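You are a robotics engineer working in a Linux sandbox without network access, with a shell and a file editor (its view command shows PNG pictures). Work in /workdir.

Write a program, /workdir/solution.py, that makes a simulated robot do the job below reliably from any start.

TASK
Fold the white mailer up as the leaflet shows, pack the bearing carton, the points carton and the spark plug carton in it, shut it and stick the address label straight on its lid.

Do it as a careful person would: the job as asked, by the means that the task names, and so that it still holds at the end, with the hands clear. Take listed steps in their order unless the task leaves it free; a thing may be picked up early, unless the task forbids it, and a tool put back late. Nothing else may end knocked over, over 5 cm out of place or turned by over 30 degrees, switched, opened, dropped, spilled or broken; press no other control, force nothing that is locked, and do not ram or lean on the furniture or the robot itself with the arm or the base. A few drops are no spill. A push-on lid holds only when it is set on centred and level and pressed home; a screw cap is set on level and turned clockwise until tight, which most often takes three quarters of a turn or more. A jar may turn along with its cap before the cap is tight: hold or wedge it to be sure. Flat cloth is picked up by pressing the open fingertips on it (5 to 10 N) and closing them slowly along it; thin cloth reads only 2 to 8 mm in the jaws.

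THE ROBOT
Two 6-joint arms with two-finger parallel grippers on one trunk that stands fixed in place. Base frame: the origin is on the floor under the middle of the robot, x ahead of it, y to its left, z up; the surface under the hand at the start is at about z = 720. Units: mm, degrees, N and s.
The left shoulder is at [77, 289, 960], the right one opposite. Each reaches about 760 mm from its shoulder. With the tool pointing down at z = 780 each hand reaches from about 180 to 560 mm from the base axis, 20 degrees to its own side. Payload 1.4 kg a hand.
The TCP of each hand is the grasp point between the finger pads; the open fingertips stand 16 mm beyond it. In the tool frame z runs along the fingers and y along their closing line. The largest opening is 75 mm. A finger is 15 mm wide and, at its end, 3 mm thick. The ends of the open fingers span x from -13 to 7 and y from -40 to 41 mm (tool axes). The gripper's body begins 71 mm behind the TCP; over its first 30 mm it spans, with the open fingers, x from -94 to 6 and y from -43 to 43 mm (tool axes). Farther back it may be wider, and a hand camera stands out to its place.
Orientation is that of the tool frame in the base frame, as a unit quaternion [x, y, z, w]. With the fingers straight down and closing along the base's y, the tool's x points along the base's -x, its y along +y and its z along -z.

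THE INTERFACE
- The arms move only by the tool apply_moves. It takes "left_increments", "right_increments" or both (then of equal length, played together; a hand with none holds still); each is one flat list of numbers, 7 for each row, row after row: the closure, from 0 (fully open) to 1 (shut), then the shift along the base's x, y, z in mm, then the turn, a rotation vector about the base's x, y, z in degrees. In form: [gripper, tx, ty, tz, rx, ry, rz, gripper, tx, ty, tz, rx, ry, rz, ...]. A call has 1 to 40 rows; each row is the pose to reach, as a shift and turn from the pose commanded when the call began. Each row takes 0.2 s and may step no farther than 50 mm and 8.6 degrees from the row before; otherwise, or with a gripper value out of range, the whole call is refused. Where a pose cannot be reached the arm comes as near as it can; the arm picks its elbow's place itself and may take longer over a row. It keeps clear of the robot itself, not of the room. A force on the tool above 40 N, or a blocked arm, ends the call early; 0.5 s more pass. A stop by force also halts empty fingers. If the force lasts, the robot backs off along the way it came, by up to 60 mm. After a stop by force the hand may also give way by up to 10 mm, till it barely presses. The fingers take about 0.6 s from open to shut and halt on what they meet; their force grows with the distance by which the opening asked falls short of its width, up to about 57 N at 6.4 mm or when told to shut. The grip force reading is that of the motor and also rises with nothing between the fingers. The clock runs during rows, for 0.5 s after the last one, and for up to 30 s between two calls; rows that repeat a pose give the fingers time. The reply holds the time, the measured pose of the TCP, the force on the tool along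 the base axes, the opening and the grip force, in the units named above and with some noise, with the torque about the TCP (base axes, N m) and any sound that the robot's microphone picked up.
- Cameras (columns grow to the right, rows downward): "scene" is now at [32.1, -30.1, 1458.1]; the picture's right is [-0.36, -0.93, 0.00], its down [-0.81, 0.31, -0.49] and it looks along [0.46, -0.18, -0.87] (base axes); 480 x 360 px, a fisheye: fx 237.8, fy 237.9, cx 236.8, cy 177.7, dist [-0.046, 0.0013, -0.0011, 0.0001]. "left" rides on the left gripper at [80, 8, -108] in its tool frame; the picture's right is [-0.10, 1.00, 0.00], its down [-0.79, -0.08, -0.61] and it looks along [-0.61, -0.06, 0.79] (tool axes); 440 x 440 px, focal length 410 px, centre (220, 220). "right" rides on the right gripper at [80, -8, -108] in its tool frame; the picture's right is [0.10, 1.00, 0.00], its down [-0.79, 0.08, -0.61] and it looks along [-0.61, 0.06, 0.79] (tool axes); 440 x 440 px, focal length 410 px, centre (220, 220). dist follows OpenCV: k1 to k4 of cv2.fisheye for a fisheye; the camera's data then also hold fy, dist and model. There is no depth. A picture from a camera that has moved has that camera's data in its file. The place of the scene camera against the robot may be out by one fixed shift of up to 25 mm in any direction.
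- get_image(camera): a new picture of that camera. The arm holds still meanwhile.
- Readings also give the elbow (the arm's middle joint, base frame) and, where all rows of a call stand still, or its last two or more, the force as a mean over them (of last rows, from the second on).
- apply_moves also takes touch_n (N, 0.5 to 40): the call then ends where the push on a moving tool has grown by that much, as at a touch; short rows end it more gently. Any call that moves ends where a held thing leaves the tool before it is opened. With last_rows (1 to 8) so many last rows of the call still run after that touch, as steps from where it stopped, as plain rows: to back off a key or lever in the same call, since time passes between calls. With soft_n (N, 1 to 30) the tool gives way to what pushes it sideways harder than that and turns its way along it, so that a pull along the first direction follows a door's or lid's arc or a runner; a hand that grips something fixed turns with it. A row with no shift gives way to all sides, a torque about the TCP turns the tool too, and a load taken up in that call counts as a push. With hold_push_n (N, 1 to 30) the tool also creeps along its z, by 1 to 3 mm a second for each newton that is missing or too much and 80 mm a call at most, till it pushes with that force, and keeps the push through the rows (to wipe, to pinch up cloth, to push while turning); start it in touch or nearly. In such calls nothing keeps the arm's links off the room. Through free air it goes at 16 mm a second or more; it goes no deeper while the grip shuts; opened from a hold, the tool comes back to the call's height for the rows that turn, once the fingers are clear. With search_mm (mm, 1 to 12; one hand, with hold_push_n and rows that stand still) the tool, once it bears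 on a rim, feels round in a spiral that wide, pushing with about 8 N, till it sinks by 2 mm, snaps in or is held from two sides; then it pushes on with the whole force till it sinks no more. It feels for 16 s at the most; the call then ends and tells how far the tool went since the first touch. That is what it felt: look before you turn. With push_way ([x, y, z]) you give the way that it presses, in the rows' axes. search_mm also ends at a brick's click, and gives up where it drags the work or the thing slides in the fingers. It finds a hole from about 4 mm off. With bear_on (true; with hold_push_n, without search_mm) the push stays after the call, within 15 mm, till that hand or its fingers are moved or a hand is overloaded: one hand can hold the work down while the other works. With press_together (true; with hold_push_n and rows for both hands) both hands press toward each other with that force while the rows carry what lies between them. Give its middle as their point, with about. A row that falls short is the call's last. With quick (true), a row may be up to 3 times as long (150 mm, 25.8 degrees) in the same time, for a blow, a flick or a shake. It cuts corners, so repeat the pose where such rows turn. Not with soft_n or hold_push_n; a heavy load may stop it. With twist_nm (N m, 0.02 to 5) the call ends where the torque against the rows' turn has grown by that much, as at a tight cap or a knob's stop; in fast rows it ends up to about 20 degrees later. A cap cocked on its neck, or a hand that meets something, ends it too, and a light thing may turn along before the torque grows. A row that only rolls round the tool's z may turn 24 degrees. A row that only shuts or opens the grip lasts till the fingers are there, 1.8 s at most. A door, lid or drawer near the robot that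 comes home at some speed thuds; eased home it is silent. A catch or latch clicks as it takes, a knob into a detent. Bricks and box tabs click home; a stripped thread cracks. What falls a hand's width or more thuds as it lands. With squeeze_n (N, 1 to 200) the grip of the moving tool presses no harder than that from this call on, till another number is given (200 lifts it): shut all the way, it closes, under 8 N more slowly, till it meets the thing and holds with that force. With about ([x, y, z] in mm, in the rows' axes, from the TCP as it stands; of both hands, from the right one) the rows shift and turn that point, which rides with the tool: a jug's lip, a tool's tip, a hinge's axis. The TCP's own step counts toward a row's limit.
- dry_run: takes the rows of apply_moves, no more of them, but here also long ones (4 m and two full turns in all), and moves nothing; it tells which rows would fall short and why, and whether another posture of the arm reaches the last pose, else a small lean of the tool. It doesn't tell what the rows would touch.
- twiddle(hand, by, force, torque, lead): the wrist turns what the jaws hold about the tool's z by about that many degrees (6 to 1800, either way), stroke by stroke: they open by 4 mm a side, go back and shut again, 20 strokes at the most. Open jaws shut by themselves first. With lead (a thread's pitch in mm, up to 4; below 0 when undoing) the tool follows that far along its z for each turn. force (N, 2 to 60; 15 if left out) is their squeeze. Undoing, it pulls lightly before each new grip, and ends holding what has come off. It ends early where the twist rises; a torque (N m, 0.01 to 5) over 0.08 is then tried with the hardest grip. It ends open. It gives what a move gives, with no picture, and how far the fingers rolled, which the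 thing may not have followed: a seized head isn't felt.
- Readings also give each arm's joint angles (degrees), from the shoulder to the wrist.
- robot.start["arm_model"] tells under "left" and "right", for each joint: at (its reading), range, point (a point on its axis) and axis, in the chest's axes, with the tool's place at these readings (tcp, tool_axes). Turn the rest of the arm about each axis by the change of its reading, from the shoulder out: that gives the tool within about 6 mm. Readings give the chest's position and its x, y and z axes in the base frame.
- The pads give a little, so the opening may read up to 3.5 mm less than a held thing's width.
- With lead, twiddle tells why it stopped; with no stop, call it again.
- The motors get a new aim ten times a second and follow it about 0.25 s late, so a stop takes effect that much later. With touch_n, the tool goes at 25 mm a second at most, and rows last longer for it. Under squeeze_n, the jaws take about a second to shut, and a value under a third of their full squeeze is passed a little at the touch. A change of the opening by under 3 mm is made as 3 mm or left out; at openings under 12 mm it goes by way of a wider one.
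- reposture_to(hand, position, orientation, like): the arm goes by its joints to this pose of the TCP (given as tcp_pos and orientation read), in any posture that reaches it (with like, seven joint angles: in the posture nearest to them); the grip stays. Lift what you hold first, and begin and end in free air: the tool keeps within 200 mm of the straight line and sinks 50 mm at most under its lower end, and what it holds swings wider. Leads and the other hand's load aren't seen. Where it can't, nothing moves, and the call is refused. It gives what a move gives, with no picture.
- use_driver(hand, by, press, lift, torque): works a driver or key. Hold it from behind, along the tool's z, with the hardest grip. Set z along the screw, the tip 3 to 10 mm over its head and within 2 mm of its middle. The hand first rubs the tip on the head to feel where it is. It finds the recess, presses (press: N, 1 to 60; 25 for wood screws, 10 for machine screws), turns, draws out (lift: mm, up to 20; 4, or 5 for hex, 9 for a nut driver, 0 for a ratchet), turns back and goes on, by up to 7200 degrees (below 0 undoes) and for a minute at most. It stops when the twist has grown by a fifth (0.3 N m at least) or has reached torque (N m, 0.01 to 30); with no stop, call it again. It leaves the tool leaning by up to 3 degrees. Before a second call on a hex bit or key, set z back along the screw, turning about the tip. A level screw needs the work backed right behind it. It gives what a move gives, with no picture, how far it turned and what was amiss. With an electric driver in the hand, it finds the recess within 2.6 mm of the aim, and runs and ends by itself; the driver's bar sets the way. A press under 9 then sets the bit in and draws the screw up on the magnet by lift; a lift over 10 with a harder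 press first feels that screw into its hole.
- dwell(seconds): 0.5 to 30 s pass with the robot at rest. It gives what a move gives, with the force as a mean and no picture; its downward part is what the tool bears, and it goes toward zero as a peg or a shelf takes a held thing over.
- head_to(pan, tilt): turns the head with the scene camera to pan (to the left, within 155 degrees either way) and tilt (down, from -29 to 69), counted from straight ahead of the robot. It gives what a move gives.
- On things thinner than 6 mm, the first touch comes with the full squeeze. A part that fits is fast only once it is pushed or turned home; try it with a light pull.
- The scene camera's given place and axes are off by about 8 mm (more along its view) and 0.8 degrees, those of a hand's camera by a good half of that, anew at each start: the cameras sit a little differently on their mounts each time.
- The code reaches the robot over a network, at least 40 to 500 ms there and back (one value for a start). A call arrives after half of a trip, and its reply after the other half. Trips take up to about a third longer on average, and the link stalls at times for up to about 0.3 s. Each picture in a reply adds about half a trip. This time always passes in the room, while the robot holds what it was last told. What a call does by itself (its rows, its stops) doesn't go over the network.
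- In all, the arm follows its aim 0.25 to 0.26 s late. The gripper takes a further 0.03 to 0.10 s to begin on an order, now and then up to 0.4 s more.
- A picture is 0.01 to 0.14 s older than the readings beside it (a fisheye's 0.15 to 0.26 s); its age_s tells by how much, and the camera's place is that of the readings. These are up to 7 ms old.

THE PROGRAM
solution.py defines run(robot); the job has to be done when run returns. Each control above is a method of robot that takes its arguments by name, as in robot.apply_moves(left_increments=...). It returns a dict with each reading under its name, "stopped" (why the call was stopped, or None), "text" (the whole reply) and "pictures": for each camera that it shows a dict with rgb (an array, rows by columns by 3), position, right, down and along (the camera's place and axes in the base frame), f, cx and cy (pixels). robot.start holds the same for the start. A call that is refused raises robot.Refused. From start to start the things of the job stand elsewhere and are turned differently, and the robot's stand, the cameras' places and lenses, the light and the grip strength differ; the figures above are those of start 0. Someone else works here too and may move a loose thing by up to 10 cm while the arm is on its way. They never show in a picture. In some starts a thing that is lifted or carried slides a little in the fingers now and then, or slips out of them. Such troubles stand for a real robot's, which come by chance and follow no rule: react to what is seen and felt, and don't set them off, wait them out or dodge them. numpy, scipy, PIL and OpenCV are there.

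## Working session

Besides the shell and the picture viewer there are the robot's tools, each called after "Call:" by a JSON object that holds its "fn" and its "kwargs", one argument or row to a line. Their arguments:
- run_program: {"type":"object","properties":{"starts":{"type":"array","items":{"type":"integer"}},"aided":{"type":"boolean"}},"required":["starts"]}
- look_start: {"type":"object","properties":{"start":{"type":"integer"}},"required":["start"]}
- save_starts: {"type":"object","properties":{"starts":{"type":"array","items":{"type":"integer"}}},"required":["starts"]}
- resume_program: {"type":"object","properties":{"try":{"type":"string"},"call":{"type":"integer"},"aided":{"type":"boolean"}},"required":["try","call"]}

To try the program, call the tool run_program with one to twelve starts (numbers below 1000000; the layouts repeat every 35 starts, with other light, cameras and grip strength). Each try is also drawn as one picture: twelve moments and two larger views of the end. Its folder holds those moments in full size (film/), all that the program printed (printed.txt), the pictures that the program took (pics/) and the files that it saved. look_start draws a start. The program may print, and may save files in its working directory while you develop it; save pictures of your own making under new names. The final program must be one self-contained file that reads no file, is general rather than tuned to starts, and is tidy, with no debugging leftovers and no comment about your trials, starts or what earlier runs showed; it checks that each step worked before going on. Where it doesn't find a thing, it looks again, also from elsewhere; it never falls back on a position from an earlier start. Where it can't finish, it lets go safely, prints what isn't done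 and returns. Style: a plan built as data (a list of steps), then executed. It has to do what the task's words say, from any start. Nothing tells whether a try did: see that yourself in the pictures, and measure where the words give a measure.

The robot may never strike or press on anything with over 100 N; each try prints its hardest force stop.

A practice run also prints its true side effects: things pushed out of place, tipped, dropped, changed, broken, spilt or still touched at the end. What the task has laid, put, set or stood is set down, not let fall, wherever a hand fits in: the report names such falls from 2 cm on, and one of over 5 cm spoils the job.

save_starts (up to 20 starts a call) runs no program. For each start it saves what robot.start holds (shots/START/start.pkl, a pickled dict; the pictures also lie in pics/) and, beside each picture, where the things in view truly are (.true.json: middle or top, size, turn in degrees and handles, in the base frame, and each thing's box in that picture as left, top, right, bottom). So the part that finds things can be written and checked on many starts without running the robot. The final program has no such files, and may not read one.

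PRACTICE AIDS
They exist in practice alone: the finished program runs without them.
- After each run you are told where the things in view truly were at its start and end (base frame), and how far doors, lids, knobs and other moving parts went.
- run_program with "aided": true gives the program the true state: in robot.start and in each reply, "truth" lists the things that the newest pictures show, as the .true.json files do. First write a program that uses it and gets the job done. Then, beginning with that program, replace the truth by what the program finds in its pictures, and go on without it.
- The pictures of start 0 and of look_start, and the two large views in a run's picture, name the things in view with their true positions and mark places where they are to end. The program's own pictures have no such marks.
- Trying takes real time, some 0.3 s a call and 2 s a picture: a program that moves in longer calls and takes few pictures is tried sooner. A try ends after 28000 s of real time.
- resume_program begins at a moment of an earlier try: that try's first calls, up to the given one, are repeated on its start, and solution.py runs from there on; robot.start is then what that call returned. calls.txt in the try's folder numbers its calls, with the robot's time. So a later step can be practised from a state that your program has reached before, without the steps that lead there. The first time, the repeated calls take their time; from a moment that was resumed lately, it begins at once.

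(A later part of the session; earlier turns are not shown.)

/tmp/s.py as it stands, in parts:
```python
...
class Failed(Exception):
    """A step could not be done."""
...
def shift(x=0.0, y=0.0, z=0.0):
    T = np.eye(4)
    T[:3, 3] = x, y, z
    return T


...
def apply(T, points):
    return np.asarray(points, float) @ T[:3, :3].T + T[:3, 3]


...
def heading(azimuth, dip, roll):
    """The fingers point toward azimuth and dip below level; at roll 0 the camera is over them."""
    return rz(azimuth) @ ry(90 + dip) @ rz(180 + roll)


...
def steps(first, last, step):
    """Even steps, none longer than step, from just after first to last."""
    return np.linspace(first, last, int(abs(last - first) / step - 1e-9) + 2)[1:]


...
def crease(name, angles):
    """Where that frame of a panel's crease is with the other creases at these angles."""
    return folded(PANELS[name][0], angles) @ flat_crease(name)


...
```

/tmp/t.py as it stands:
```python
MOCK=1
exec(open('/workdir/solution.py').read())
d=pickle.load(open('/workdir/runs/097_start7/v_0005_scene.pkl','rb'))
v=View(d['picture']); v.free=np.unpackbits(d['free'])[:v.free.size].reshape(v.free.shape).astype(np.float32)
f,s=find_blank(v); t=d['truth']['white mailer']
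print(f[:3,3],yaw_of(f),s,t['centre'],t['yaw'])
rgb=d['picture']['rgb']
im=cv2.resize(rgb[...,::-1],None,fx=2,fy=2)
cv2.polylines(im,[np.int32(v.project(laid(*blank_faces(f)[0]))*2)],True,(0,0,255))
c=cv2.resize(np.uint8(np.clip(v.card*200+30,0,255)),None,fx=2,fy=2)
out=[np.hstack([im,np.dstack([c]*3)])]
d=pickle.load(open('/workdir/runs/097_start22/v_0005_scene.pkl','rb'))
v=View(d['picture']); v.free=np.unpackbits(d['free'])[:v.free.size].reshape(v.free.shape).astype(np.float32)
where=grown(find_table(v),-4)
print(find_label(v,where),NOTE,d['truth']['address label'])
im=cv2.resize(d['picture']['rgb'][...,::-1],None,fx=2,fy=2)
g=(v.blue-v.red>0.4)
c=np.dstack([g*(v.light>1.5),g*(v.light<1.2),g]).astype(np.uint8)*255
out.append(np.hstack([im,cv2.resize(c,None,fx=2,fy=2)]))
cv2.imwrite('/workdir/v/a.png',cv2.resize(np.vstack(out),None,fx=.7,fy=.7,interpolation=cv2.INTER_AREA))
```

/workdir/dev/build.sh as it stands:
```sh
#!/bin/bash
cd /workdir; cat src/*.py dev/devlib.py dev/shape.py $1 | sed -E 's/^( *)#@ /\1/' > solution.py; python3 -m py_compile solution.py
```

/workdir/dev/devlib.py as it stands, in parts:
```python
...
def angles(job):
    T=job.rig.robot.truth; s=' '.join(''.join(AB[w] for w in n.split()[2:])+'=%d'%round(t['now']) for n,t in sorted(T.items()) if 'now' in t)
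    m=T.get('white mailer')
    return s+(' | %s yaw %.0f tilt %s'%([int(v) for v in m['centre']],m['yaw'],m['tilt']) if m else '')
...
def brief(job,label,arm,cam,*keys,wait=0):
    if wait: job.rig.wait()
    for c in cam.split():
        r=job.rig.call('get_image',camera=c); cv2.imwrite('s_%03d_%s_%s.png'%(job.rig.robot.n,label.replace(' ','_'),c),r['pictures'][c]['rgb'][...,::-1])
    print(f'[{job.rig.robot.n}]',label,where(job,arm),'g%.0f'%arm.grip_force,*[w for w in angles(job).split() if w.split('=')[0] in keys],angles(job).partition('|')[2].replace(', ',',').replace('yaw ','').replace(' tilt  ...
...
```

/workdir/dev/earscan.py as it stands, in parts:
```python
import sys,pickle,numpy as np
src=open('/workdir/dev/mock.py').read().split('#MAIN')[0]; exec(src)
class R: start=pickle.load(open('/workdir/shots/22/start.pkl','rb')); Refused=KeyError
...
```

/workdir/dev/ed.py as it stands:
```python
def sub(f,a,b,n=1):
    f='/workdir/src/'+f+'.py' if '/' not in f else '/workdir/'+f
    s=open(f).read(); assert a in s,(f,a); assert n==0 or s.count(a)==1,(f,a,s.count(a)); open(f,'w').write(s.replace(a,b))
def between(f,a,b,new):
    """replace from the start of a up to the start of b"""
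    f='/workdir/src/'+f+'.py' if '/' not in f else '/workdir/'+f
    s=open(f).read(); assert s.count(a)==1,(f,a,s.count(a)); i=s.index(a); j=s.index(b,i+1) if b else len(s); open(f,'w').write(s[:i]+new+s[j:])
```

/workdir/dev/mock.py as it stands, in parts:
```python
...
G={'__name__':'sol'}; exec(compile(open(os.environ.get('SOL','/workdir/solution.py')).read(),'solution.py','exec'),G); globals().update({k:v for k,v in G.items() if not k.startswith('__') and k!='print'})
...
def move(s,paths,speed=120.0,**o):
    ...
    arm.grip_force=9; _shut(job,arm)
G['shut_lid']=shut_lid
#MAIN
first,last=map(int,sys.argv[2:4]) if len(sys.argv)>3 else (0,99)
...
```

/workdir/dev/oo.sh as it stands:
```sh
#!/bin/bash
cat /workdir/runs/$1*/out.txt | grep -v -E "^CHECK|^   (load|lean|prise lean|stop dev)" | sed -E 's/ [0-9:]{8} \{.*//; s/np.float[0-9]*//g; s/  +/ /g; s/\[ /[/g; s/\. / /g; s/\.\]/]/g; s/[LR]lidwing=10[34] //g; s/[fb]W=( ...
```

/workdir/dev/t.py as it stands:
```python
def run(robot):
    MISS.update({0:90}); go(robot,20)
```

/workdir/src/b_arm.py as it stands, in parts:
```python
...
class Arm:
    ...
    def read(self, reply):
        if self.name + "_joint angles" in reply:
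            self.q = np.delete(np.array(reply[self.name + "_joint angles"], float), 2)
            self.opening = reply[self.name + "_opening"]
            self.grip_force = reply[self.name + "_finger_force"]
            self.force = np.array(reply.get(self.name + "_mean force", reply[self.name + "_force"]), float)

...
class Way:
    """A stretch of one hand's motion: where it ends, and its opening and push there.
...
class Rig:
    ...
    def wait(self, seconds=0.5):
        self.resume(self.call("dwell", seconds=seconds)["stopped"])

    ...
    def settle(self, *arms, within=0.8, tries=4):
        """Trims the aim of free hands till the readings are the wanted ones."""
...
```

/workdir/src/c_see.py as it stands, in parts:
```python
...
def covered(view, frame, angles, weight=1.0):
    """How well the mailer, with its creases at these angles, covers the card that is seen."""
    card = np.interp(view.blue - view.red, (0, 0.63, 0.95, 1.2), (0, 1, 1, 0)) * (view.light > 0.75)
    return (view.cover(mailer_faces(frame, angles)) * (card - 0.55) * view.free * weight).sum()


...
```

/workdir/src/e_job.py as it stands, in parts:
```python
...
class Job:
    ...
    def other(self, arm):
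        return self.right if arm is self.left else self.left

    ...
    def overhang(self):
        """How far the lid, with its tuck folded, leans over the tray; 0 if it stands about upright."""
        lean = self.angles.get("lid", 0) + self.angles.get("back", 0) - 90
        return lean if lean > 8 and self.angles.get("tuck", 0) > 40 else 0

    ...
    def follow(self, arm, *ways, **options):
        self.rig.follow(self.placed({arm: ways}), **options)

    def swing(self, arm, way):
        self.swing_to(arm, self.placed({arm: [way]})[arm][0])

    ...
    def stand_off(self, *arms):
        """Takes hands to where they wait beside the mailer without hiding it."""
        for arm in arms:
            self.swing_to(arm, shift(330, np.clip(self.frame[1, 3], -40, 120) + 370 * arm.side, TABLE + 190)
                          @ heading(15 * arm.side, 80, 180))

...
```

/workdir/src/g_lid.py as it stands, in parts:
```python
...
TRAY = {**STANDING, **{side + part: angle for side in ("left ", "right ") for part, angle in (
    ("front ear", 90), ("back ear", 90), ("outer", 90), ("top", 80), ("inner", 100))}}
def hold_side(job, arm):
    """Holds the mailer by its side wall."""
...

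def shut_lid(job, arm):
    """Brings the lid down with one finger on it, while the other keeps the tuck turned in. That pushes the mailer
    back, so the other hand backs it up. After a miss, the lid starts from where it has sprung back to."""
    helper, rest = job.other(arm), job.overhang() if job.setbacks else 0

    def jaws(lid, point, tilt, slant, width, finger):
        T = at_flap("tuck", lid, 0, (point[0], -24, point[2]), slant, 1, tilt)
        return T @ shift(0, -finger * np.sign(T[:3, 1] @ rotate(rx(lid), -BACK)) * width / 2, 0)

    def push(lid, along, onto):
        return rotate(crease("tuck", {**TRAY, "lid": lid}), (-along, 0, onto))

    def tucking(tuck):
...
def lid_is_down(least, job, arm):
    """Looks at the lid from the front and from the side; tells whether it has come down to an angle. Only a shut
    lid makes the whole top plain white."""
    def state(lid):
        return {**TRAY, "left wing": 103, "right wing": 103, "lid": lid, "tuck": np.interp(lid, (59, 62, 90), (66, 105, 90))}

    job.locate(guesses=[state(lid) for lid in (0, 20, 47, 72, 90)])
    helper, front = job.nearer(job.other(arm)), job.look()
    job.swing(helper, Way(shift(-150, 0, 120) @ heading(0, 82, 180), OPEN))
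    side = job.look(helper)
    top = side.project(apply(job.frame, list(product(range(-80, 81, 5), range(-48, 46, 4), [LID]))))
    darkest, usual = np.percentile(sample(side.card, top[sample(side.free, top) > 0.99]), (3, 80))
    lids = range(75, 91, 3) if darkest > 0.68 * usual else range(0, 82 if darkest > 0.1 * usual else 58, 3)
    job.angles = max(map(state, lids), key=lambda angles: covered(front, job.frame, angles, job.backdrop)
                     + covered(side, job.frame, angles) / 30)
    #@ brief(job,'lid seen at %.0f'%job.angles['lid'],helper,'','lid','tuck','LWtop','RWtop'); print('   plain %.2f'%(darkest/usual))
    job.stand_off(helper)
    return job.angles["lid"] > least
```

```bash
cd /workdir; dev/oo.sh 115 | tail -n +18
```

```text
[1437] t113 r [-21.9 20.2 151.1] F[2.6 -5.1 5.3] w46 g2 lid=19 tuck=115 [438,4,721] -88
[1439] t113 r [-21.4 19.3 150.2] F[2.8 -6.1 4.6] w46 g2 lid=19 tuck=115 [438,4,721] -88
[1443] backed l [-28.8 69 42.8] F[0.3 4.1 -0.8] w0 g40 lid=19 tuck=116 [438,4,721] -88
[1443] r [-22.1 14.8 151.5] F[1.2 0.6 10 ] w36 g20 
[1444] a20 r [-23.3 9.6 152.2] F[0.7 0.1 8.2] w35 g15 lid=20 tuck=116 [438,4,721] -88
[1445] a27 r [-22.7 -0.1 146.2] F[1.2 -1.6 8.4] w35 g15 lid=26 tuck=116 [438,4,721] -88
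[1446] a33 r [-21 -8.9 138.1] F[1.3 -2.6 7.4] w35 g14 lid=33 tuck=116 [438,4,721] -88
[1447] a40 r [-19.2 -17.1 129.4] F[1.9 -3.5 7.8] w35 g14 lid=40 tuck=116 [438,4,721] -88
[1448] a46 r [-20 -23.2 121.6] F[2.1 -5.9 9 ] w34 g13 lid=46 tuck=116 [438,5,722] -88
 [1449] STOP stopped in row 4 (right hand): the held thing left the tool
[1453] f58 r [-17.2 -39.7 119.3] F[0.4 3.1 1.7] w66 g1 lid=50 tuck=73 [443,5,721] -90
[1454] f66 r [-17.5 -48 106.8] F[0.4 2.9 1.4] w66 g0 lid=58 tuck=69 [443,5,721] -90
[1455] f74 r [-22.6 -56.1 96.6] F[-1.2 2.1 1.2] w66 g0 lid=67 tuck=69 [443,5,721] -90
[1456] f82 r [-22.2 -62.5 80.6] F[0.2 1.4 2.5] w66 g0 lid=76 tuck=69 [443,5,721] -90
[1457] f90 r [-21.6 -63.9 65.4] F[-0.2 0.6 4 ] w66 g0 lid=84 tuck=64 [443,5,721] -90
[1464] at [443 8] -90.2 share 0.93 err [0 3.2 -0.2] lid=85/46 Ltop=75/87 tuck=95/64
[1464] at [443 8] -90.2 share 0.95 err [0.1 3.4 -0.2] Lin=100/92 lid=90/46 Ltop=80/87 tuck=90/64
[1467] lid seen at 42 l [-150.7 -1.5 118.7] F[-1.1 -2.5 -0 ] w75 g0 LWtop=87 lid=46 RWtop=78 tuck=64 [443,5,721] -90
 plain 0.29
Trouble as I tried to shut the lid: it isn't seen to be done.
[1472] trouble l [-369.3 -114.2 190.7] F[-0.2 1.4 0.6] w75 r [373.4 -111 193.1] F[-0.2 0.4 -0.7] w66 | lid=46 RWtop=78 tuck=64 | [
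[1484] at [443 8] -90.2 share 0.94 err [0.1 3.1 -0.2]
[1487] lid seen at 42 l [-149.3 -0.8 119.4] F[-1 -2.4 -0.2] w75 g0 LWtop=87 lid=46 RWtop=78 tuck=64 [443,5,721] -90
 plain 0.28
[1491] at [443 8] -90.2 share 0.93 err [0.1 3.3 -0.2]
 rest 44.95512551635744
[1495] at [444 6] -89.4 share 0.93 err [0.9 1.4 0.6] Ltop=80/87 Lin=100/92
[1505] before r [-22.1 -50.1 178 ] F[-0.8 0.8 -0.7] w58 g0 lid=46 tuck=64 [443,5,721] -90
[1506] t58 r [-21.4 -43.9 160.8] F[1.4 -0.8 0.1] w58 g0 lid=46 tuck=64 [443,5,721] -90
[1507] t60 r [-22.6 -44.8 160.4] F[0.8 -0.2 1 ] w58 g0 lid=46 tuck=64 [443,5,721] -90
[1510] t62 r [-22.8 -49.1 151 ] F[0.8 0.3 1.7] w58 g0 lid=51 tuck=64 [440,5,721] -90
[1511] t66 r [-22.2 -50.3 143.8] F[1.1 -1.2 2.3] w58 g0 lid=55 tuck=66 [440,5,721] -90
[1512] t71 r [-25.7 -45.9 141.7] F[1.7 -2.4 0.9] w58 g0 lid=59 tuck=66 [440,5,721] -90
[1513] t77 r [-23.9 -43.7 131.9] F[-1.1 -1 -0.6] w58 g0 lid=62 tuck=71 [440,5,721] -90
[1514] t83 r [-24.1 -43.3 123 ] F[1.2 -3.3 1.7] w58 g0 lid=65 tuck=75 [439,6,721] -90
[1515] t89 r [-24.6 -42.7 115.5] F[1.5 -5.2 1.9] w55 g0 lid=67 tuck=81 [439,6,721] -90
[1516] t95 r [-24 -40.2 110 ] F[1.2 -5.6 1.2] w55 g1 lid=68 tuck=88 [439,6,721] -90
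[1517] t101 r [-23.6 -40.3 105.4] F[2.3 -7.9 2.7] w52 g2 lid=69 tuck=93 [440,6,721] -90
[1518] t107 r [-25.9 -38.4 104.4] F[2.5 -10.6 4.2] w49 g3 lid=69 tuck=93 [441,8,721] -91
[1520] t113 r [-28 -37 101.5] F[2.1 -11 4.7] w47 g4 lid=69 tuck=93 [444,10,721] -92
[1522] t113 r [-27.3 -36.2 100.8] F[0.9 -11.9 5.1] w47 g3 lid=69 tuck=93 [445,10,721] -91
[1525] backed l [-23.9 74.8 48.2] F[0.8 8.4 -1.4] w0 g38 lid=69 tuck=94 [447,9,721] -91
[1525] r [-26.7 -39.7 98.2] F[1.2 -11.9 4.5] w33 g4 
[1528] a60 r [-28.3 -41 99.2] F[-1.2 -6.8 4.3] w30 g3 lid=69 tuck=94 [448,9,721] -91
[1532] a66 r [-27.4 -44.8 89.6] F[0.8 -11.4 6.7] w27 g3 lid=73 tuck=91 [450,9,721] -90
[1535] turned r [-24.8 -44.3 86.2] F[0.3 -1.2 1.3] w26 g0 lid=76 tuck=72 [449,8,721] -89
[1536] p70 r [-17.4 -49.1 82.3] F[-0.7 2.5 0.7] w66 g1 lid=74 tuck=68 [449,8,721] -89
[1537] p74 r [-17.5 -50.4 77.3] F[1.1 1.6 1.1] w66 g1 lid=77 tuck=68 [449,8,721] -89
[1539] p78 r [-17.7 -56.4 70.2] F[-0.1 1.6 2.7] w66 g1 lid=82 tuck=68 [449,8,721] -89
[1540] p83 r [-18.4 -58.2 65.7] F[1.1 0.7 3.6] w66 g1 lid=84 tuck=65 [449,8,721] -89
[1541] p88 r [-18.5 -58.5 61.7] F[3.3 -2.2 8.5] w66 g0 lid=86 tuck=56 [449,8,721] -89
[1542] p90 r [-24 -56.9 60.3] F[4.3 -2.1 10 ] w66 g0 lid=86 tuck=56 [451,14,721] -89
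[1547] at [452 16] -88.8 share 0.92 err [1.1 1.8 0.2] Ltop=80/87 Lin=100/92 lid=85/52 tuck=95/59
[1547] at [452 15] -88.8 share 0.94 err [1.1 1.4 0.2] Ltop=80/87 Lin=100/92 lid=45/52 tuck=66/59
[1550] lid seen at 48 l [-150.3 -0.8 119.5] F[-1 -2.7 -0.1] w75 g0 LWtop=87 lid=52 RWtop=78 tuck=59 [451,14,721] -89
 plain 0.39
Trouble as I tried to shut the lid: it isn't seen to be done.
[1555] trouble l [-371.9 -114.2 190.5] F[-0.4 1.6 0.5] w75 r [376.5 -133.7 189.5] F[0.4 1.5 0.2] w66 | lid=52 RWtop=78 tuck=59
[1567] at [452 16] -88.7 share 0.92 
[1570] lid seen at 48 l [-149.1 -3.4 119 ] F[-0.9 -2.4 0.1] w75 g0 LWtop=87 lid=52 RWtop=78 tuck=59 [451,14,721] -89
 plain 0.37
[1574] at [452 16] -88.8 share 0.92 err [1 2.2 0.2]
 rest 49.78479638006951
[1578] at [451 15] -89.2 share 0.94 err [0.5 1.1 -0.2] Ltop=80/87 Lin=100/92 tuck=66/59
[1585] before r [-24.3 -60.2 169.9] F[0.2 0.1 -1.5] w58 g0 lid=52 tuck=59 [451,14,721] -89
[1586] t58 r [-19 -53.2 151.1] F[0.8 -1.2 -1 ] w58 g0 lid=52 tuck=59 [451,14,721] -89
[1587] t60 r [-21.9 -53.7 150 ] F[0.6 0.2 0.9] w58 g0 lid=52 tuck=61 [451,14,721] -89
[1590] t62 r [-22.3 -55.5 139.8] F[0.8 0.3 1.2] w58 g0 lid=57 tuck=64 [449,14,721] -89
[1591] t66 r [-23.3 -54.4 136.9] F[1.5 -1.6 2.4] w58 g0 lid=59 tuck=65 [449,14,721] -89
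[1592] t71 r [-26.8 -49.4 136.3] F[1.5 -1.1 2.1] w58 g0 lid=62 tuck=65 [449,14,721] -89
[1593] t77 r [-25 -47.5 124.8] F[0.8 -1.2 -0.4] w58 g0 lid=67 tuck=68 [449,14,721] -89
[1594] t83 r [-24.4 -47.7 114.3] F[-0.1 -3 -0.6] w58 g0 lid=71 tuck=71 [447,14,721] -89
[1595] t89 r [-24.2 -47 106 ] F[-0.2 -3.2 0.2] w55 g1 lid=73 tuck=77 [447,14,721] -89
[1596] t95 r [-24.9 -44.7 103 ] F[1.4 -4.5 2.2] w55 g1 lid=74 tuck=82 [447,14,721] -89
[1597] t101 r [-24.8 -44.6 97.5] F[1.2 -8.1 2.5] w51 g2 lid=76 tuck=83 [447,15,721] -89
[1598] t107 r [-25.1 -42.4 94.2] F[0.8 -9.5 2.4] w49 g2 lid=77 tuck=86 [449,15,722] -89
[1600] t113 r [-26.5 -38.8 92.2] F[2 -10.7 3.8] w46 g3 lid=77 tuck=86 [454,16,721] -89
[1602] t113 r [-25.8 -38.2 92.3] F[1.8 -13.2 3.6] w47 g4 lid=77 tuck=86 [455,16,722] -89
[1605] backed l [-25.7 79.1 48 ] F[0.4 6.8 -1.4] w0 g41 lid=76 tuck=86 [459,16,721] -88
[1605] r [-24.4 -39.6 89.7] F[0.9 -11 2.8] w33 g4 
[1608] a62 r [-25.3 -40.2 90.6] F[-1.8 -7 1.7] w30 g3 lid=76 tuck=87 [460,16,721] -88
[1612] a66 r [-24.8 -42.6 87.6] F[0.8 -10.3 5.7] w27 g4 lid=77 tuck=86 [461,16,721] -88
[1615] turned r [-19.8 -43.5 85 ] F[-0.4 -1.7 0 ] w27 g0 lid=77 tuck=71 [457,15,721] -86
[1616] p70 r [-15.9 -48.6 83.2] F[-1.5 1.8 0.2] w66 g0 lid=74 tuck=68 [458,15,721] -86
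[1617] p74 r [-16.5 -52.4 76.6] F[-0.1 2.2 0.6] w66 g1 lid=78 tuck=68 [458,15,721] -86
[1619] p78 r [-18.7 -57.1 71.1] F[0.7 0.6 1.6] w66 g1 lid=82 tuck=68 [457,15,721] -86
[1620] p83 r [-19.3 -60.3 65.1] F[0.8 1 2.7] w66 g1 lid=84 tuck=65 [457,15,721] -86
[1621] p88 r [-22.1 -58.6 62.4] F[2.9 -1.8 6.5] w66 g0 lid=86 tuck=57 [458,16,721] -86
[1622] p90 r [-27.3 -55.2 61.3] F[3 -2 9.4] w66 g0 lid=86 tuck=56 [460,21,721] -86
[1627] at [461 24] -86.3 share 0.92 err [1.4 2.7 -0.3] Ltop=80/87 Lin=100/92 lid=85/53 tuck=95/56
[1627] at [461 24] -86.4 share 0.93 err [1.3 3.3 -0.4] Ltop=80/87 Lin=100/92 lid=72/53 tuck=100/56
[1630] lid seen at 48 l [-150.6 -2.2 118.4] F[-1.4 -2.6 -0.6] w75 g0 LWtop=87 lid=53 tuck=56 [460,21,721] -86
 plain 0.36
Trouble as I tried to shut the lid: it isn't seen to be done.
[1635] trouble l [-376.3 -108.1 190.7] F[-0.1 1.7 0.5] w75 r [371.4 -156.8 190.5] F[0.1 1.2 0.3] w66 | lid=53 tuck=56
GAVE UP shut the lid
[1649] failed | 
```

```bash
cd /workdir/dev && python3 - <<'E'
from ed import *
sub('g_lid','''def shut_lid(job, arm):
''','''def raise_lid(job, arm):
    """Hooks shut fingers, from the side, into the corner between a wing and the tuck, and bends the lid back."""
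    def hook(lid, depth, out=0, force=0):
        corner = crease("tuck", {**TRAY, "lid": lid})
        return Way(shift(*apply(corner, (0, 90, depth))) @ heading(20, 20, 180) @ shift(z=28 - out), 0, -force * corner[:3, 2])

    rest = job.overhang()
    #@ K=('lid','tuck','Llidwing','Rlidwing','fW','bW'); base={**job.angles}; job.assume=base; TOUCH.update(['left outer','left inner','left top','right outer','right inner','right top'])
    release = hold_side(job, job.other(arm))
    job.swing(arm, hook(rest, 48, 90))
    job.move(arm, hook(rest, 48, 45))
    job.rig.settle(arm)
    #@ brief(job,'beside',arm,arm.name,*K)
    job.move(arm, hook(rest, 48), speed=50)
    #@ brief(job,'hooked',arm,arm.name,*K)
    for lid in steps(rest, -30, 9):
        #@ job.assume={**base,'lid':lid}
        job.follow(arm, hook(lid, 25, force=min(rest - lid, 40) / 16), most=3)
        #@ brief(job,'r%d'%lid,arm,'',*K)
    job.rig.wait(4)
    #@ job.assume={**base,'lid':5}
    job.move(arm, *[hook(lid, 35 + lid / 3, force=max(-lid, 0) / 16) for lid in steps(-30, 30, 10)], hook(30, 45, 90))
    #@ brief(job,'raised',arm,'',*K)
    job.angles["lid"] = 8
    job.stand_off(arm)
    release()
    job.stand_off(job.other(arm))


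def shut_lid(job, arm):
''')
sub('g_lid','''    helper, rest = job.other(arm), job.overhang() if job.setbacks else 0
''','''    if job.overhang() > 22 and job.setbacks:
        raise_lid(job, arm)
        if lid_is_down(26, job, arm):
            raise Failed("the lid stays half shut")
    helper, rest = job.other(arm), job.overhang() if job.setbacks else 0
''')
sub('g_lid','''After a miss, the lid starts from where it has sprung back to."""''','''After a miss, the lid starts from where it has sprung back to, if that
    leaves the tuck room to turn in."""''')
sub('g_lid','''+ covered(side, job.frame, angles) / 30)''','''+ covered(side, job.frame, angles) / 30)''')
E
cd ..; dev/build.sh dev/t.py; python3 - <<'E'
s=open('/workdir/dev/mock.py').read()
if "G['lid_is_down']" not in s:
    s=s.replace("G['shut_lid']=shut_lid\n","G['shut_lid']=shut_lid; G['lid_is_down']=lambda least,job,arm:job.angles['lid']>least\n")
    open('/workdir/dev/mock.py','w').write(s)
E
for r in 30 52; do echo REST $r; REST=$r V=2 python3 -u dev/mock.py 14 19 19 2>&1 | grep -v backed | cut -c1-220; done
```

```text
REST 30
#### layout 14 [(362, 130, -88), (410, 140, -76), (410, 140, -76), (415, 10, -90), (395, 70, -88), (440, 0, -90)]
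  == 19 shut the lid
    hold_side2158: [l tuck:f2@23 -1] [l left wing:f2@3 -1]
    raise_lid2268/hold_side2160: [l tuck:f2@36 -1] [l left wing:f2@3 -1] [l tuck:plate@84 -1]
    raise_lid2268/hold_side2163: [l tuck:plate@84 -1] [l left front ear:f1@23 -1] [l left wing:f2@45 -1] BLOCK 5 l 12.0
    shut_lid2294/raise_lid2273: [r tuck:f2@18 4] [r tuck:f1@21 -1]
    raise_lid2277: [r tuck:f2@18 -1] [r right wing:f2@19 2]
    raise_lid2277: [r tuck:f2@20 -1] [r right wing:f2@19 2] [r tuck:f1@34 -1]
    raise_lid2277: [r tuck:f1@24 -1] [r right wing:f2@19 3]
    raise_lid2277: [r tuck:f1@27 -1] [r right wing:f2@19 4] [r tuck:f2@16 -1]
    raise_lid2277: [r tuck:f1@26 -1] [r tuck:f2@14 -1]
    raise_lid2277: [r tuck:f1@27 -1] [r tuck:f2@14 -1]
    raise_lid2277: [r tuck:f1@23 -1] [r tuck:f2@13 -1]
    shut_lid2294/raise_lid2281: [r lid:f1@30 -1] [r tuck:f1@25 -1] [r lid:f2@3 -0] [r right wing:f2@22 2] [r tuck:f2@30 2]
    raise_lid2285/release2167: [l left front ear:f1@23 -1] BLOCK 7 l 10.0
   tight swing left 0 [330. 370. 910.] [8, 189]
   rest 0
    shut_lid2339: [l back:f2@-0 0]
    do2587/shut_lid2353: [l back:f2@-0 0]
   7 s
REST 52
#### layout 14 [(362, 130, -88), (410, 140, -76), (410, 140, -76), (415, 10, -90), (395, 70, -88), (440, 0, -90)]
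  == 19 shut the lid
    hold_side2158: [l lid:f2@14 -1] [l tuck:f2@22 -1]
    raise_lid2268/hold_side2160: [l lid:f2@14 -1] [l tuck:f2@22 -1] [l left wing:f2@9 -1] [l tuck:plate@73 -1]
    raise_lid2268/hold_side2163: [l lid:f2@70 -1] [l tuck:f2@70 -1] [l left front ear:f1@23 -1] [l left wing:f2@36 -1] BLOCK 5 l 12.0
    shut_lid2294/raise_lid2273: [r tuck:f1@24 -1] [r tuck:f2@23 -0]
    raise_lid2277: [r tuck:f1@21 -1] [r right wing:f2@19 1] [r tuck:f2@30 -1] [r lid:f2@31 3]
    raise_lid2277: [r tuck:f2@26 -1] [r right wing:f2@19 1]
    raise_lid2277: [r tuck:f2@26 -1] [r right wing:f2@19 1] [r tuck:f1@28 -1]
    raise_lid2277: [r tuck:f1@34 -1] [r right wing:f2@19 2] [r tuck:f2@18 -1]
    raise_lid2277: [r tuck:f2@20 -1] [r right wing:f2@19 2]
    raise_lid2277: [r tuck:f1@24 -1] [r right wing:f2@19 3]
    raise_lid2277: [r tuck:f1@27 -1] [r right wing:f2@19 4] [r tuck:f2@16 -1]
    raise_lid2277: [r tuck:f1@25 -1] [r tuck:f2@14 -1]
    raise_lid2277: [r tuck:f1@27 -1] [r tuck:f2@14 -1]
    raise_lid2277: [r tuck:f1@26 -1] [r tuck:f2@13 -1]
    shut_lid2294/raise_lid2281: [r lid:f1@30 -1] [r tuck:f1@25 -1] [r lid:f2@3 -0] [r right wing:f2@22 2] [r tuck:f2@30 2]
    raise_lid2285/release2167: [l left front ear:f1@23 -1] BLOCK 7 l 10.0
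   tight swing left 0 [330. 370. 910.] [8, 189]
   rest 0
    shut_lid2339: [l back:f2@-0 0]
    do2587/shut_lid2353: [l back:f2@-0 0]
   8 s
```

```bash
cd /workdir; cat src/g_lid.py
```

```text
# ---------------------------------------------------------------- the lid

LID = 61.5                      # the height of the shut lid
TRAY = {**STANDING, **{side + part: angle for side in ("left ", "right ") for part, angle in (
    ("front ear", 90), ("back ear", 90), ("outer", 90), ("top", 80), ("inner", 100))}}


def hold_side(job, arm):
    """Holds the mailer by its side wall."""
    jaws = lambda height=0: shift(-99.5, -26, 44 + height) @ heading(90, 45, 180)
    job.swing(arm, Way(jaws(70), 40))
    job.confirm()
    job.move(arm, jaws(70), jaws())
    job.rig.settle(arm)
    job.rig.grip(arm, 0, 26)
    job.move(arm, Way(push=(0, 0, -12)))
    job.confirm()

    def release():
        job.move(arm, SLACK)
        job.rig.grip(arm, 40)
        job.move(arm, jaws(70))
    return release


def at_flap(panel, lid, angle, point, slant, camera, tilt=0):
    """Jaws either side of a flap's plane, at a point of its crease's frame; they point at the crease, but for slant."""
    return crease(panel, {**TRAY, "lid": lid}) @ ry(-angle) @ shift(*point) @ ry(-tilt) @ tool(
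        (0, 0, 0), (-cos(slant), sin(slant), 0), (camera * sin(slant), camera * cos(slant), 0))


def turn_flap(job, arm, panel, along, slant, moment, lids):
    """Turns the tuck or a wing in between the fingers, while the lid goes through the given angles."""
    def turned(a, share):
        lid = np.interp(a, (0, 105), lids)
        tip, hinge = at_flap(panel, lid, a, (26, along, 0), slant, 1), crease(panel, {**TRAY, "lid": lid})
        force = 0 * UP if "wing" in panel else rotate(rx(lid), BACK) * (moment + 4 * (lids[0] - lid)) / 120
        torque = -hinge[:3, 1] * moment - np.cross(tip[:3, 3] - apply(hinge, (0, along, 0)), force)
        return Way(tip, 0, share * np.r_[force, torque])

    #@ nm=panel.replace('left',arm.name); K=('lid','tuck','Llidwing','Rlidwing','fW','bW'); base={**job.assume}; job.assume=base; TOUCH.add(nm)
    astride = lambda off: at_flap(panel, -lids[0] / 7, 0, (26 + off * cos(slant), along - off * sin(slant), 0), slant, 1, lids[0])
    job.swing(arm, Way(astride(70), 68))
    job.move(arm, astride(0))
    job.rig.settle(arm)
    job.move(arm, Way(turned(0, 0).tip, 20), speed=60)
    job.rig.grip(arm, 0)
    if arm.opening < 0.9:
        raise Moved("the flap isn't between the fingers")
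    #@ brief(job,'pinched',arm,arm.name,*K); job.assume=lambda s:{**base,nm:105*s,'lid':np.interp(s,(0,1),lids)}
    job.follow(arm, *[turned(a, min(1, a / 30)) for a in steps(0, 105, 10)], most=3)
    job.rig.wait(8)
    if arm.opening < 0.9:
        raise Failed("the flap has slipped from the fingers")
    #@ brief(job,'turned',arm,'scene',*K); job.assume=lambda s:{**base,nm:105-40*s,'lid':np.interp(105-40*s,(0,105),lids)}
    job.move(arm, *[turned(a, (a - 65) / 40) for a in steps(105, 65, 10)])
    #@ job.assume=job.assume(1)
    job.rig.grip(arm, 24)
    job.draw_back(arm, 70)
    #@ brief(job,'let go',arm,'',*K)


def flatten_wing(job, arm):
    """Squeezes a wing that has been turned in flat against the lid, so that it keeps more than a right angle."""
    def beside(x, width):
        """One finger is just behind the lid, with its tip so far out from the wing's crease."""
        return at_flap("left wing", 0, 0, (x, -190, width / 2 - 5), 35, -1)

    def astride(x, width=44):
        return Way(beside(x, width), width, (np.interp(x, (-25, 0, 25, 35), (3.2, 4.5, 1.4, 0)), 0, 0))

    #@ nm=arm.name+' wing'; K=('lid','tuck','Llidwing','Rlidwing','LWtop','RWtop'); base={**job.assume}; job.assume=base; TOUCH.add(nm); lids=(0,0)
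    job.swing(arm, Way(astride(50).tip @ shift(z=-35), 44))
    job.move(arm, astride(50))
    job.rig.settle(arm)
    #@ brief(job,'before',arm,arm.name,*K); job.assume=lambda s:{**base,nm:65+60*s*s,'lid':np.interp(s,(0,.67),lids)}
    job.follow(arm, *map(astride, steps(50, -25, 7)), most=6)
    #@ brief(job,'astride',arm,arm.name,*K); job.assume=None
    job.move(arm, astride(-25, 14), speed=30)
    job.rig.grip(arm, 0)
    job.move(arm, SLACK)
    job.rig.wait(10)
    #@ brief(job,'flat',arm,arm.name,*K)
    job.move(arm, Way(beside(-25, 72), 72), beside(40, 72), speed=50)
    #@ job.assume={**base,nm:103,'lid':lids[1]/2}; brief(job,'flap done',arm,'scene',*K)


def fold_wing(job, arm):
    #@ job.assume={**job.angles}; TOUCH.update([a+b for a in ('left ','right ') for b in ('outer','inner','top','front ear')])
    release = hold_side(job, job.other(arm))
    if job.angles.get(arm.name + " wing", 0) < 45:
        turn_flap(job, arm, "left wing", -205, 33, 160, (0, 0))
        job.angles[arm.name + " wing"] = 65
    flatten_wing(job, arm)
    job.angles[arm.name + " wing"] = 103
    job.stand_off(arm)
    release()
    job.stand_off(job.other(arm))


def fold_tuck(job, arm):
    #@ job.assume={**job.angles}
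    if job.angles.get("tuck", 0) > 40:
        return
    release = hold_side(job, job.other(arm))
    turn_flap(job, arm, "tuck", 65, -14, 280, (15, -28))
    job.angles.update(lid=-5, tuck=58)
    job.stand_off(arm)
    release()
    job.stand_off(job.other(arm))


def raise_lid(job, arm):
    """Hooks shut fingers, from the side, into the corner between a wing and the tuck, and bends the lid back."""
    def hook(lid, depth, out=0, force=0):
        corner = crease("tuck", {**TRAY, "lid": lid})
        return Way(shift(*apply(corner, (0, 90, depth))) @ heading(20, 20, 180) @ shift(z=28 - out), 0, -force * corner[:3, 2])

    rest = job.overhang()
    #@ K=('lid','tuck','Llidwing','Rlidwing','fW','bW'); base={**job.angles}; job.assume=base; TOUCH.update(['left outer','left inner','left top','right outer','right inner','right top'])
    release = hold_side(job, job.other(arm))
    job.swing(arm, hook(rest, 48, 90))
    job.move(arm, hook(rest, 48, 45))
    job.rig.settle(arm)
    #@ brief(job,'beside',arm,arm.name,*K)
    job.move(arm, hook(rest, 48), speed=50)
    #@ brief(job,'hooked',arm,arm.name,*K)
    for lid in steps(rest, -30, 9):
        #@ job.assume={**base,'lid':lid}
        job.follow(arm, hook(lid, 25, force=min(rest - lid, 40) / 16), most=3)
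        #@ brief(job,'r%d'%lid,arm,'',*K)
    job.rig.wait(4)
    #@ job.assume={**base,'lid':5}
    job.move(arm, *[hook(lid, 35 + lid / 3, force=max(-lid, 0) / 16) for lid in steps(-30, 30, 10)], hook(30, 45, 90))
    #@ brief(job,'raised',arm,'',*K)
    job.angles["lid"] = 8
    job.stand_off(arm)
    release()
    job.stand_off(job.other(arm))


def shut_lid(job, arm):
    """Brings the lid down with one finger on it, while the other keeps the tuck turned in. That pushes the mailer
    back, so the other hand backs it up. After a miss, the lid starts from where it has sprung back to, if that
    leaves the tuck room to turn in."""
    if job.overhang() > 22 and job.setbacks:
        raise_lid(job, arm)
        if lid_is_down(26, job, arm):
            raise Failed("the lid stays half shut")
    helper, rest = job.other(arm), job.overhang() if job.setbacks else 0

    def jaws(lid, point, tilt, slant, width, finger):
        T = at_flap("tuck", lid, 0, (point[0], -24, point[2]), slant, 1, tilt)
        return T @ shift(0, -finger * np.sign(T[:3, 1] @ rotate(rx(lid), -BACK)) * width / 2, 0)

    def push(lid, along, onto):
        return rotate(crease("tuck", {**TRAY, "lid": lid}), (-along, 0, onto))

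    def tucking(tuck):
        lid, tilt, slant, width, along, onto = between(tuck, (
            (58, -5, 12, -48, 58, 0, 0), (62, 5, 5, -46, 58, 1.5, 0.4), (70, 13, 0, -42, 58, 3, 0.2),
            (82, 15, -10, -38, 58, 4.3, 0), (95, 14, -18, -35, 54, 5.5, -0.3), (113, 14, -28, -35, 46, 6.6, -0.6)))
        lid, onto = rest + lid * (1 - rest / 130), onto - along * rest / 400
        return Way(jaws(lid, apply(ry(-tuck), (40, 0, -1.4)), tilt, slant, width, 1), width, push(lid, along, onto))

    def astride(lid, width, along=7.0):
        onto = np.interp(lid - rest, (14, 30), (0, 2.2 - along / 7))
        return Way(jaws(lid, (-30, 0, -1.4), -30, -35, width, -1), width, push(lid, along, onto), loose=push(lid, 1, 0))

    def pressing(lid, width=66):
        return Way(jaws(lid, (-30, 0, -1.4), -10 - 0.7 * lid, -35, width, -1), width, -3.5 * UP)

    def backing(force=0.0, off=0.0):
        return Way(shift(-26 - off, 68 + off / 2, 46 + off) @ heading(-3, 45, 90), 0, -force * BACK, loose=BACK)

    def backed(way):
        job.rig.follow(job.placed({arm: [way], helper: [backing(max(0.8, way.push[1] - 0.5))]}), most=3)

    #@ K=('lid','tuck','Llidwing','Rlidwing','fW','bW'); base={**TRAY,'tuck':58,'left wing':104,'right wing':104}; job.assume={**base,'lid':rest-5}; TOUCH.update(['lid','front','tuck']); print('   rest',rest)
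    tucks, alone = (58, 60, 62, 66, *steps(66, 113, 6), 113), 2 if rest else 13
    over = lambda side, up: shift(*rotate(rx(rest), (-side, 0, up))) @ tucking(58).tip
    job.swing(helper, backing(off=70))
    job.swing(arm, Way(over(50, 25), 58))
    job.confirm()
    job.move(arm, over(0, 14))
    job.rig.settle(arm)
    #@ brief(job,'before',arm,arm.name,*K)
    for tuck in tucks[:alone]:
        #@ job.assume={**base,'lid':rest+np.interp(tuck,(58,62,70),(-5,5,14))*(1-rest/130),'tuck':tuck}
        job.follow(arm, tucking(tuck), most=3)
        #@ brief(job,'t%d'%tuck,arm,arm.name*int(tuck in(62,113)),*K,wait=0)
    job.move(helper, shift(0, 14) @ backing().tip, backing(0.8), speed=80)
    for tuck in tucks[alone:]:
        #@ job.assume={**base,'lid':rest+np.interp(tuck,(58,62,70),(-5,5,14))*(1-rest/130),'tuck':tuck}
        backed(tucking(tuck))
        #@ brief(job,'t%d'%tuck,arm,arm.name*int(tuck in(62,113)),*K,wait=0)
    job.rig.grip(arm, 33)
    #@ brief(job,'backed',helper,helper.name,*K); brief(job,'   ',arm,'',wait=0)
    for lid in steps(min(14 + 0.89 * rest, 59), 66, 7):
        #@ job.assume={**base,'lid':lid,'tuck':114}
        if arm.grip_force < 5 and arm.width > 25:
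            job.rig.grip(arm, arm.width - 3.3)
        #@ if MISS.get(job.setbacks) and lid>50: return fluff(job,arm,helper,pressing,backing,rest,K)
        backed(astride(lid, arm.width))
        #@ brief(job,'a%d'%lid,arm,arm.name*int(lid>65),*K,wait=0)
    job.rig.move(job.placed({arm: [Way(pressing(68, arm.width).tip, push=push(68, 2, 3))], helper: [backing(1.0)]}), 60)
    job.move(helper, Way(shift(0, 14) @ backing().tip, push=(0, 0, 0)), backing(off=70))
    #@ brief(job,'turned',arm,arm.name,*K,wait=0)
    for lid in (70, 74, 78, 83, 88, 90):
        #@ job.assume={**base,'lid':lid,'tuck':np.interp(lid,(70,90),(104,90))}
        job.follow(arm, pressing(lid), most=2, speed=50)
        #@ brief(job,'p%d'%lid,arm,arm.name*int(lid==78),*K,wait=0)
        if (arm.tip - arm.wanted)[2, 3] > 12:
            break
    job.move(arm, SLACK, shift(z=80) @ pressing(lid).tip, speed=40)
    job.angles.update(lid=85, tuck=95)
    job.stand_off(arm, helper)


def press_lid(job, arm):
    """Presses the lid, with the tuck in, right down and gives its creases time to set."""
    job.locate()
    arm, spot = job.nearer(arm), lambda lid: apply(folded("lid", {**TRAY, "lid": lid}), (-24, 218, 0))
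    steep = job.downward(arm, spot(80), 0)
    on_lid = lambda lid, height=0: shift(*spot(lid) + height * UP) @ steep
    start = min(job.angles["lid"] - 6, 84)
    job.swing(arm, Way(on_lid(start, 40), 0))
    job.confirm()
    job.move(arm, on_lid(start, 40), on_lid(start))
    job.rig.settle(arm, tries=2)
    job.follow(arm, *[Way(on_lid(lid), push=-4 * UP, loose=UP) for lid in steps(start, 90, 5)], most=2, speed=40)
    job.move(arm, Way(push=-10 * UP))
    job.rig.wait(8)
    #@ brief(job,'home',arm,'','lid','tuck')
    job.move(arm, SLACK, on_lid(90, 60), speed=50)
    job.angles.update(lid=90, tuck=90)
    job.stand_off(arm)


def lid_is_down(least, job, arm):
    """Looks at the lid from the front and from the side; tells whether it has come down to an angle. Only a shut
    lid makes the whole top plain white."""
    def state(lid):
        return {**TRAY, "left wing": 103, "right wing": 103, "lid": lid, "tuck": np.interp(lid, (59, 62, 90), (66, 105, 90))}

    job.locate(guesses=[state(lid) for lid in (0, 20, 47, 72, 90)])
    helper, front = job.nearer(job.other(arm)), job.look()
    job.swing(helper, Way(shift(-150, 0, 120) @ heading(0, 82, 180), OPEN))
    side = job.look(helper)
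    top = side.project(apply(job.frame, list(product(range(-80, 81, 5), range(-48, 46, 4), [LID]))))
    darkest, usual = np.percentile(sample(side.card, top[sample(side.free, top) > 0.99]), (3, 80))
    lids = range(75, 91, 3) if darkest > 0.68 * usual else range(0, 82 if darkest > 0.1 * usual else 58, 3)
    job.angles = max(map(state, lids), key=lambda angles: covered(front, job.frame, angles, job.backdrop)
                     + covered(side, job.frame, angles) / 30)
    #@ brief(job,'lid seen at %.0f'%job.angles['lid'],helper,'','lid','tuck','LWtop','RWtop'); print('   plain %.2f'%(darkest/usual))
    job.stand_off(helper)
    return job.angles["lid"] > least
```

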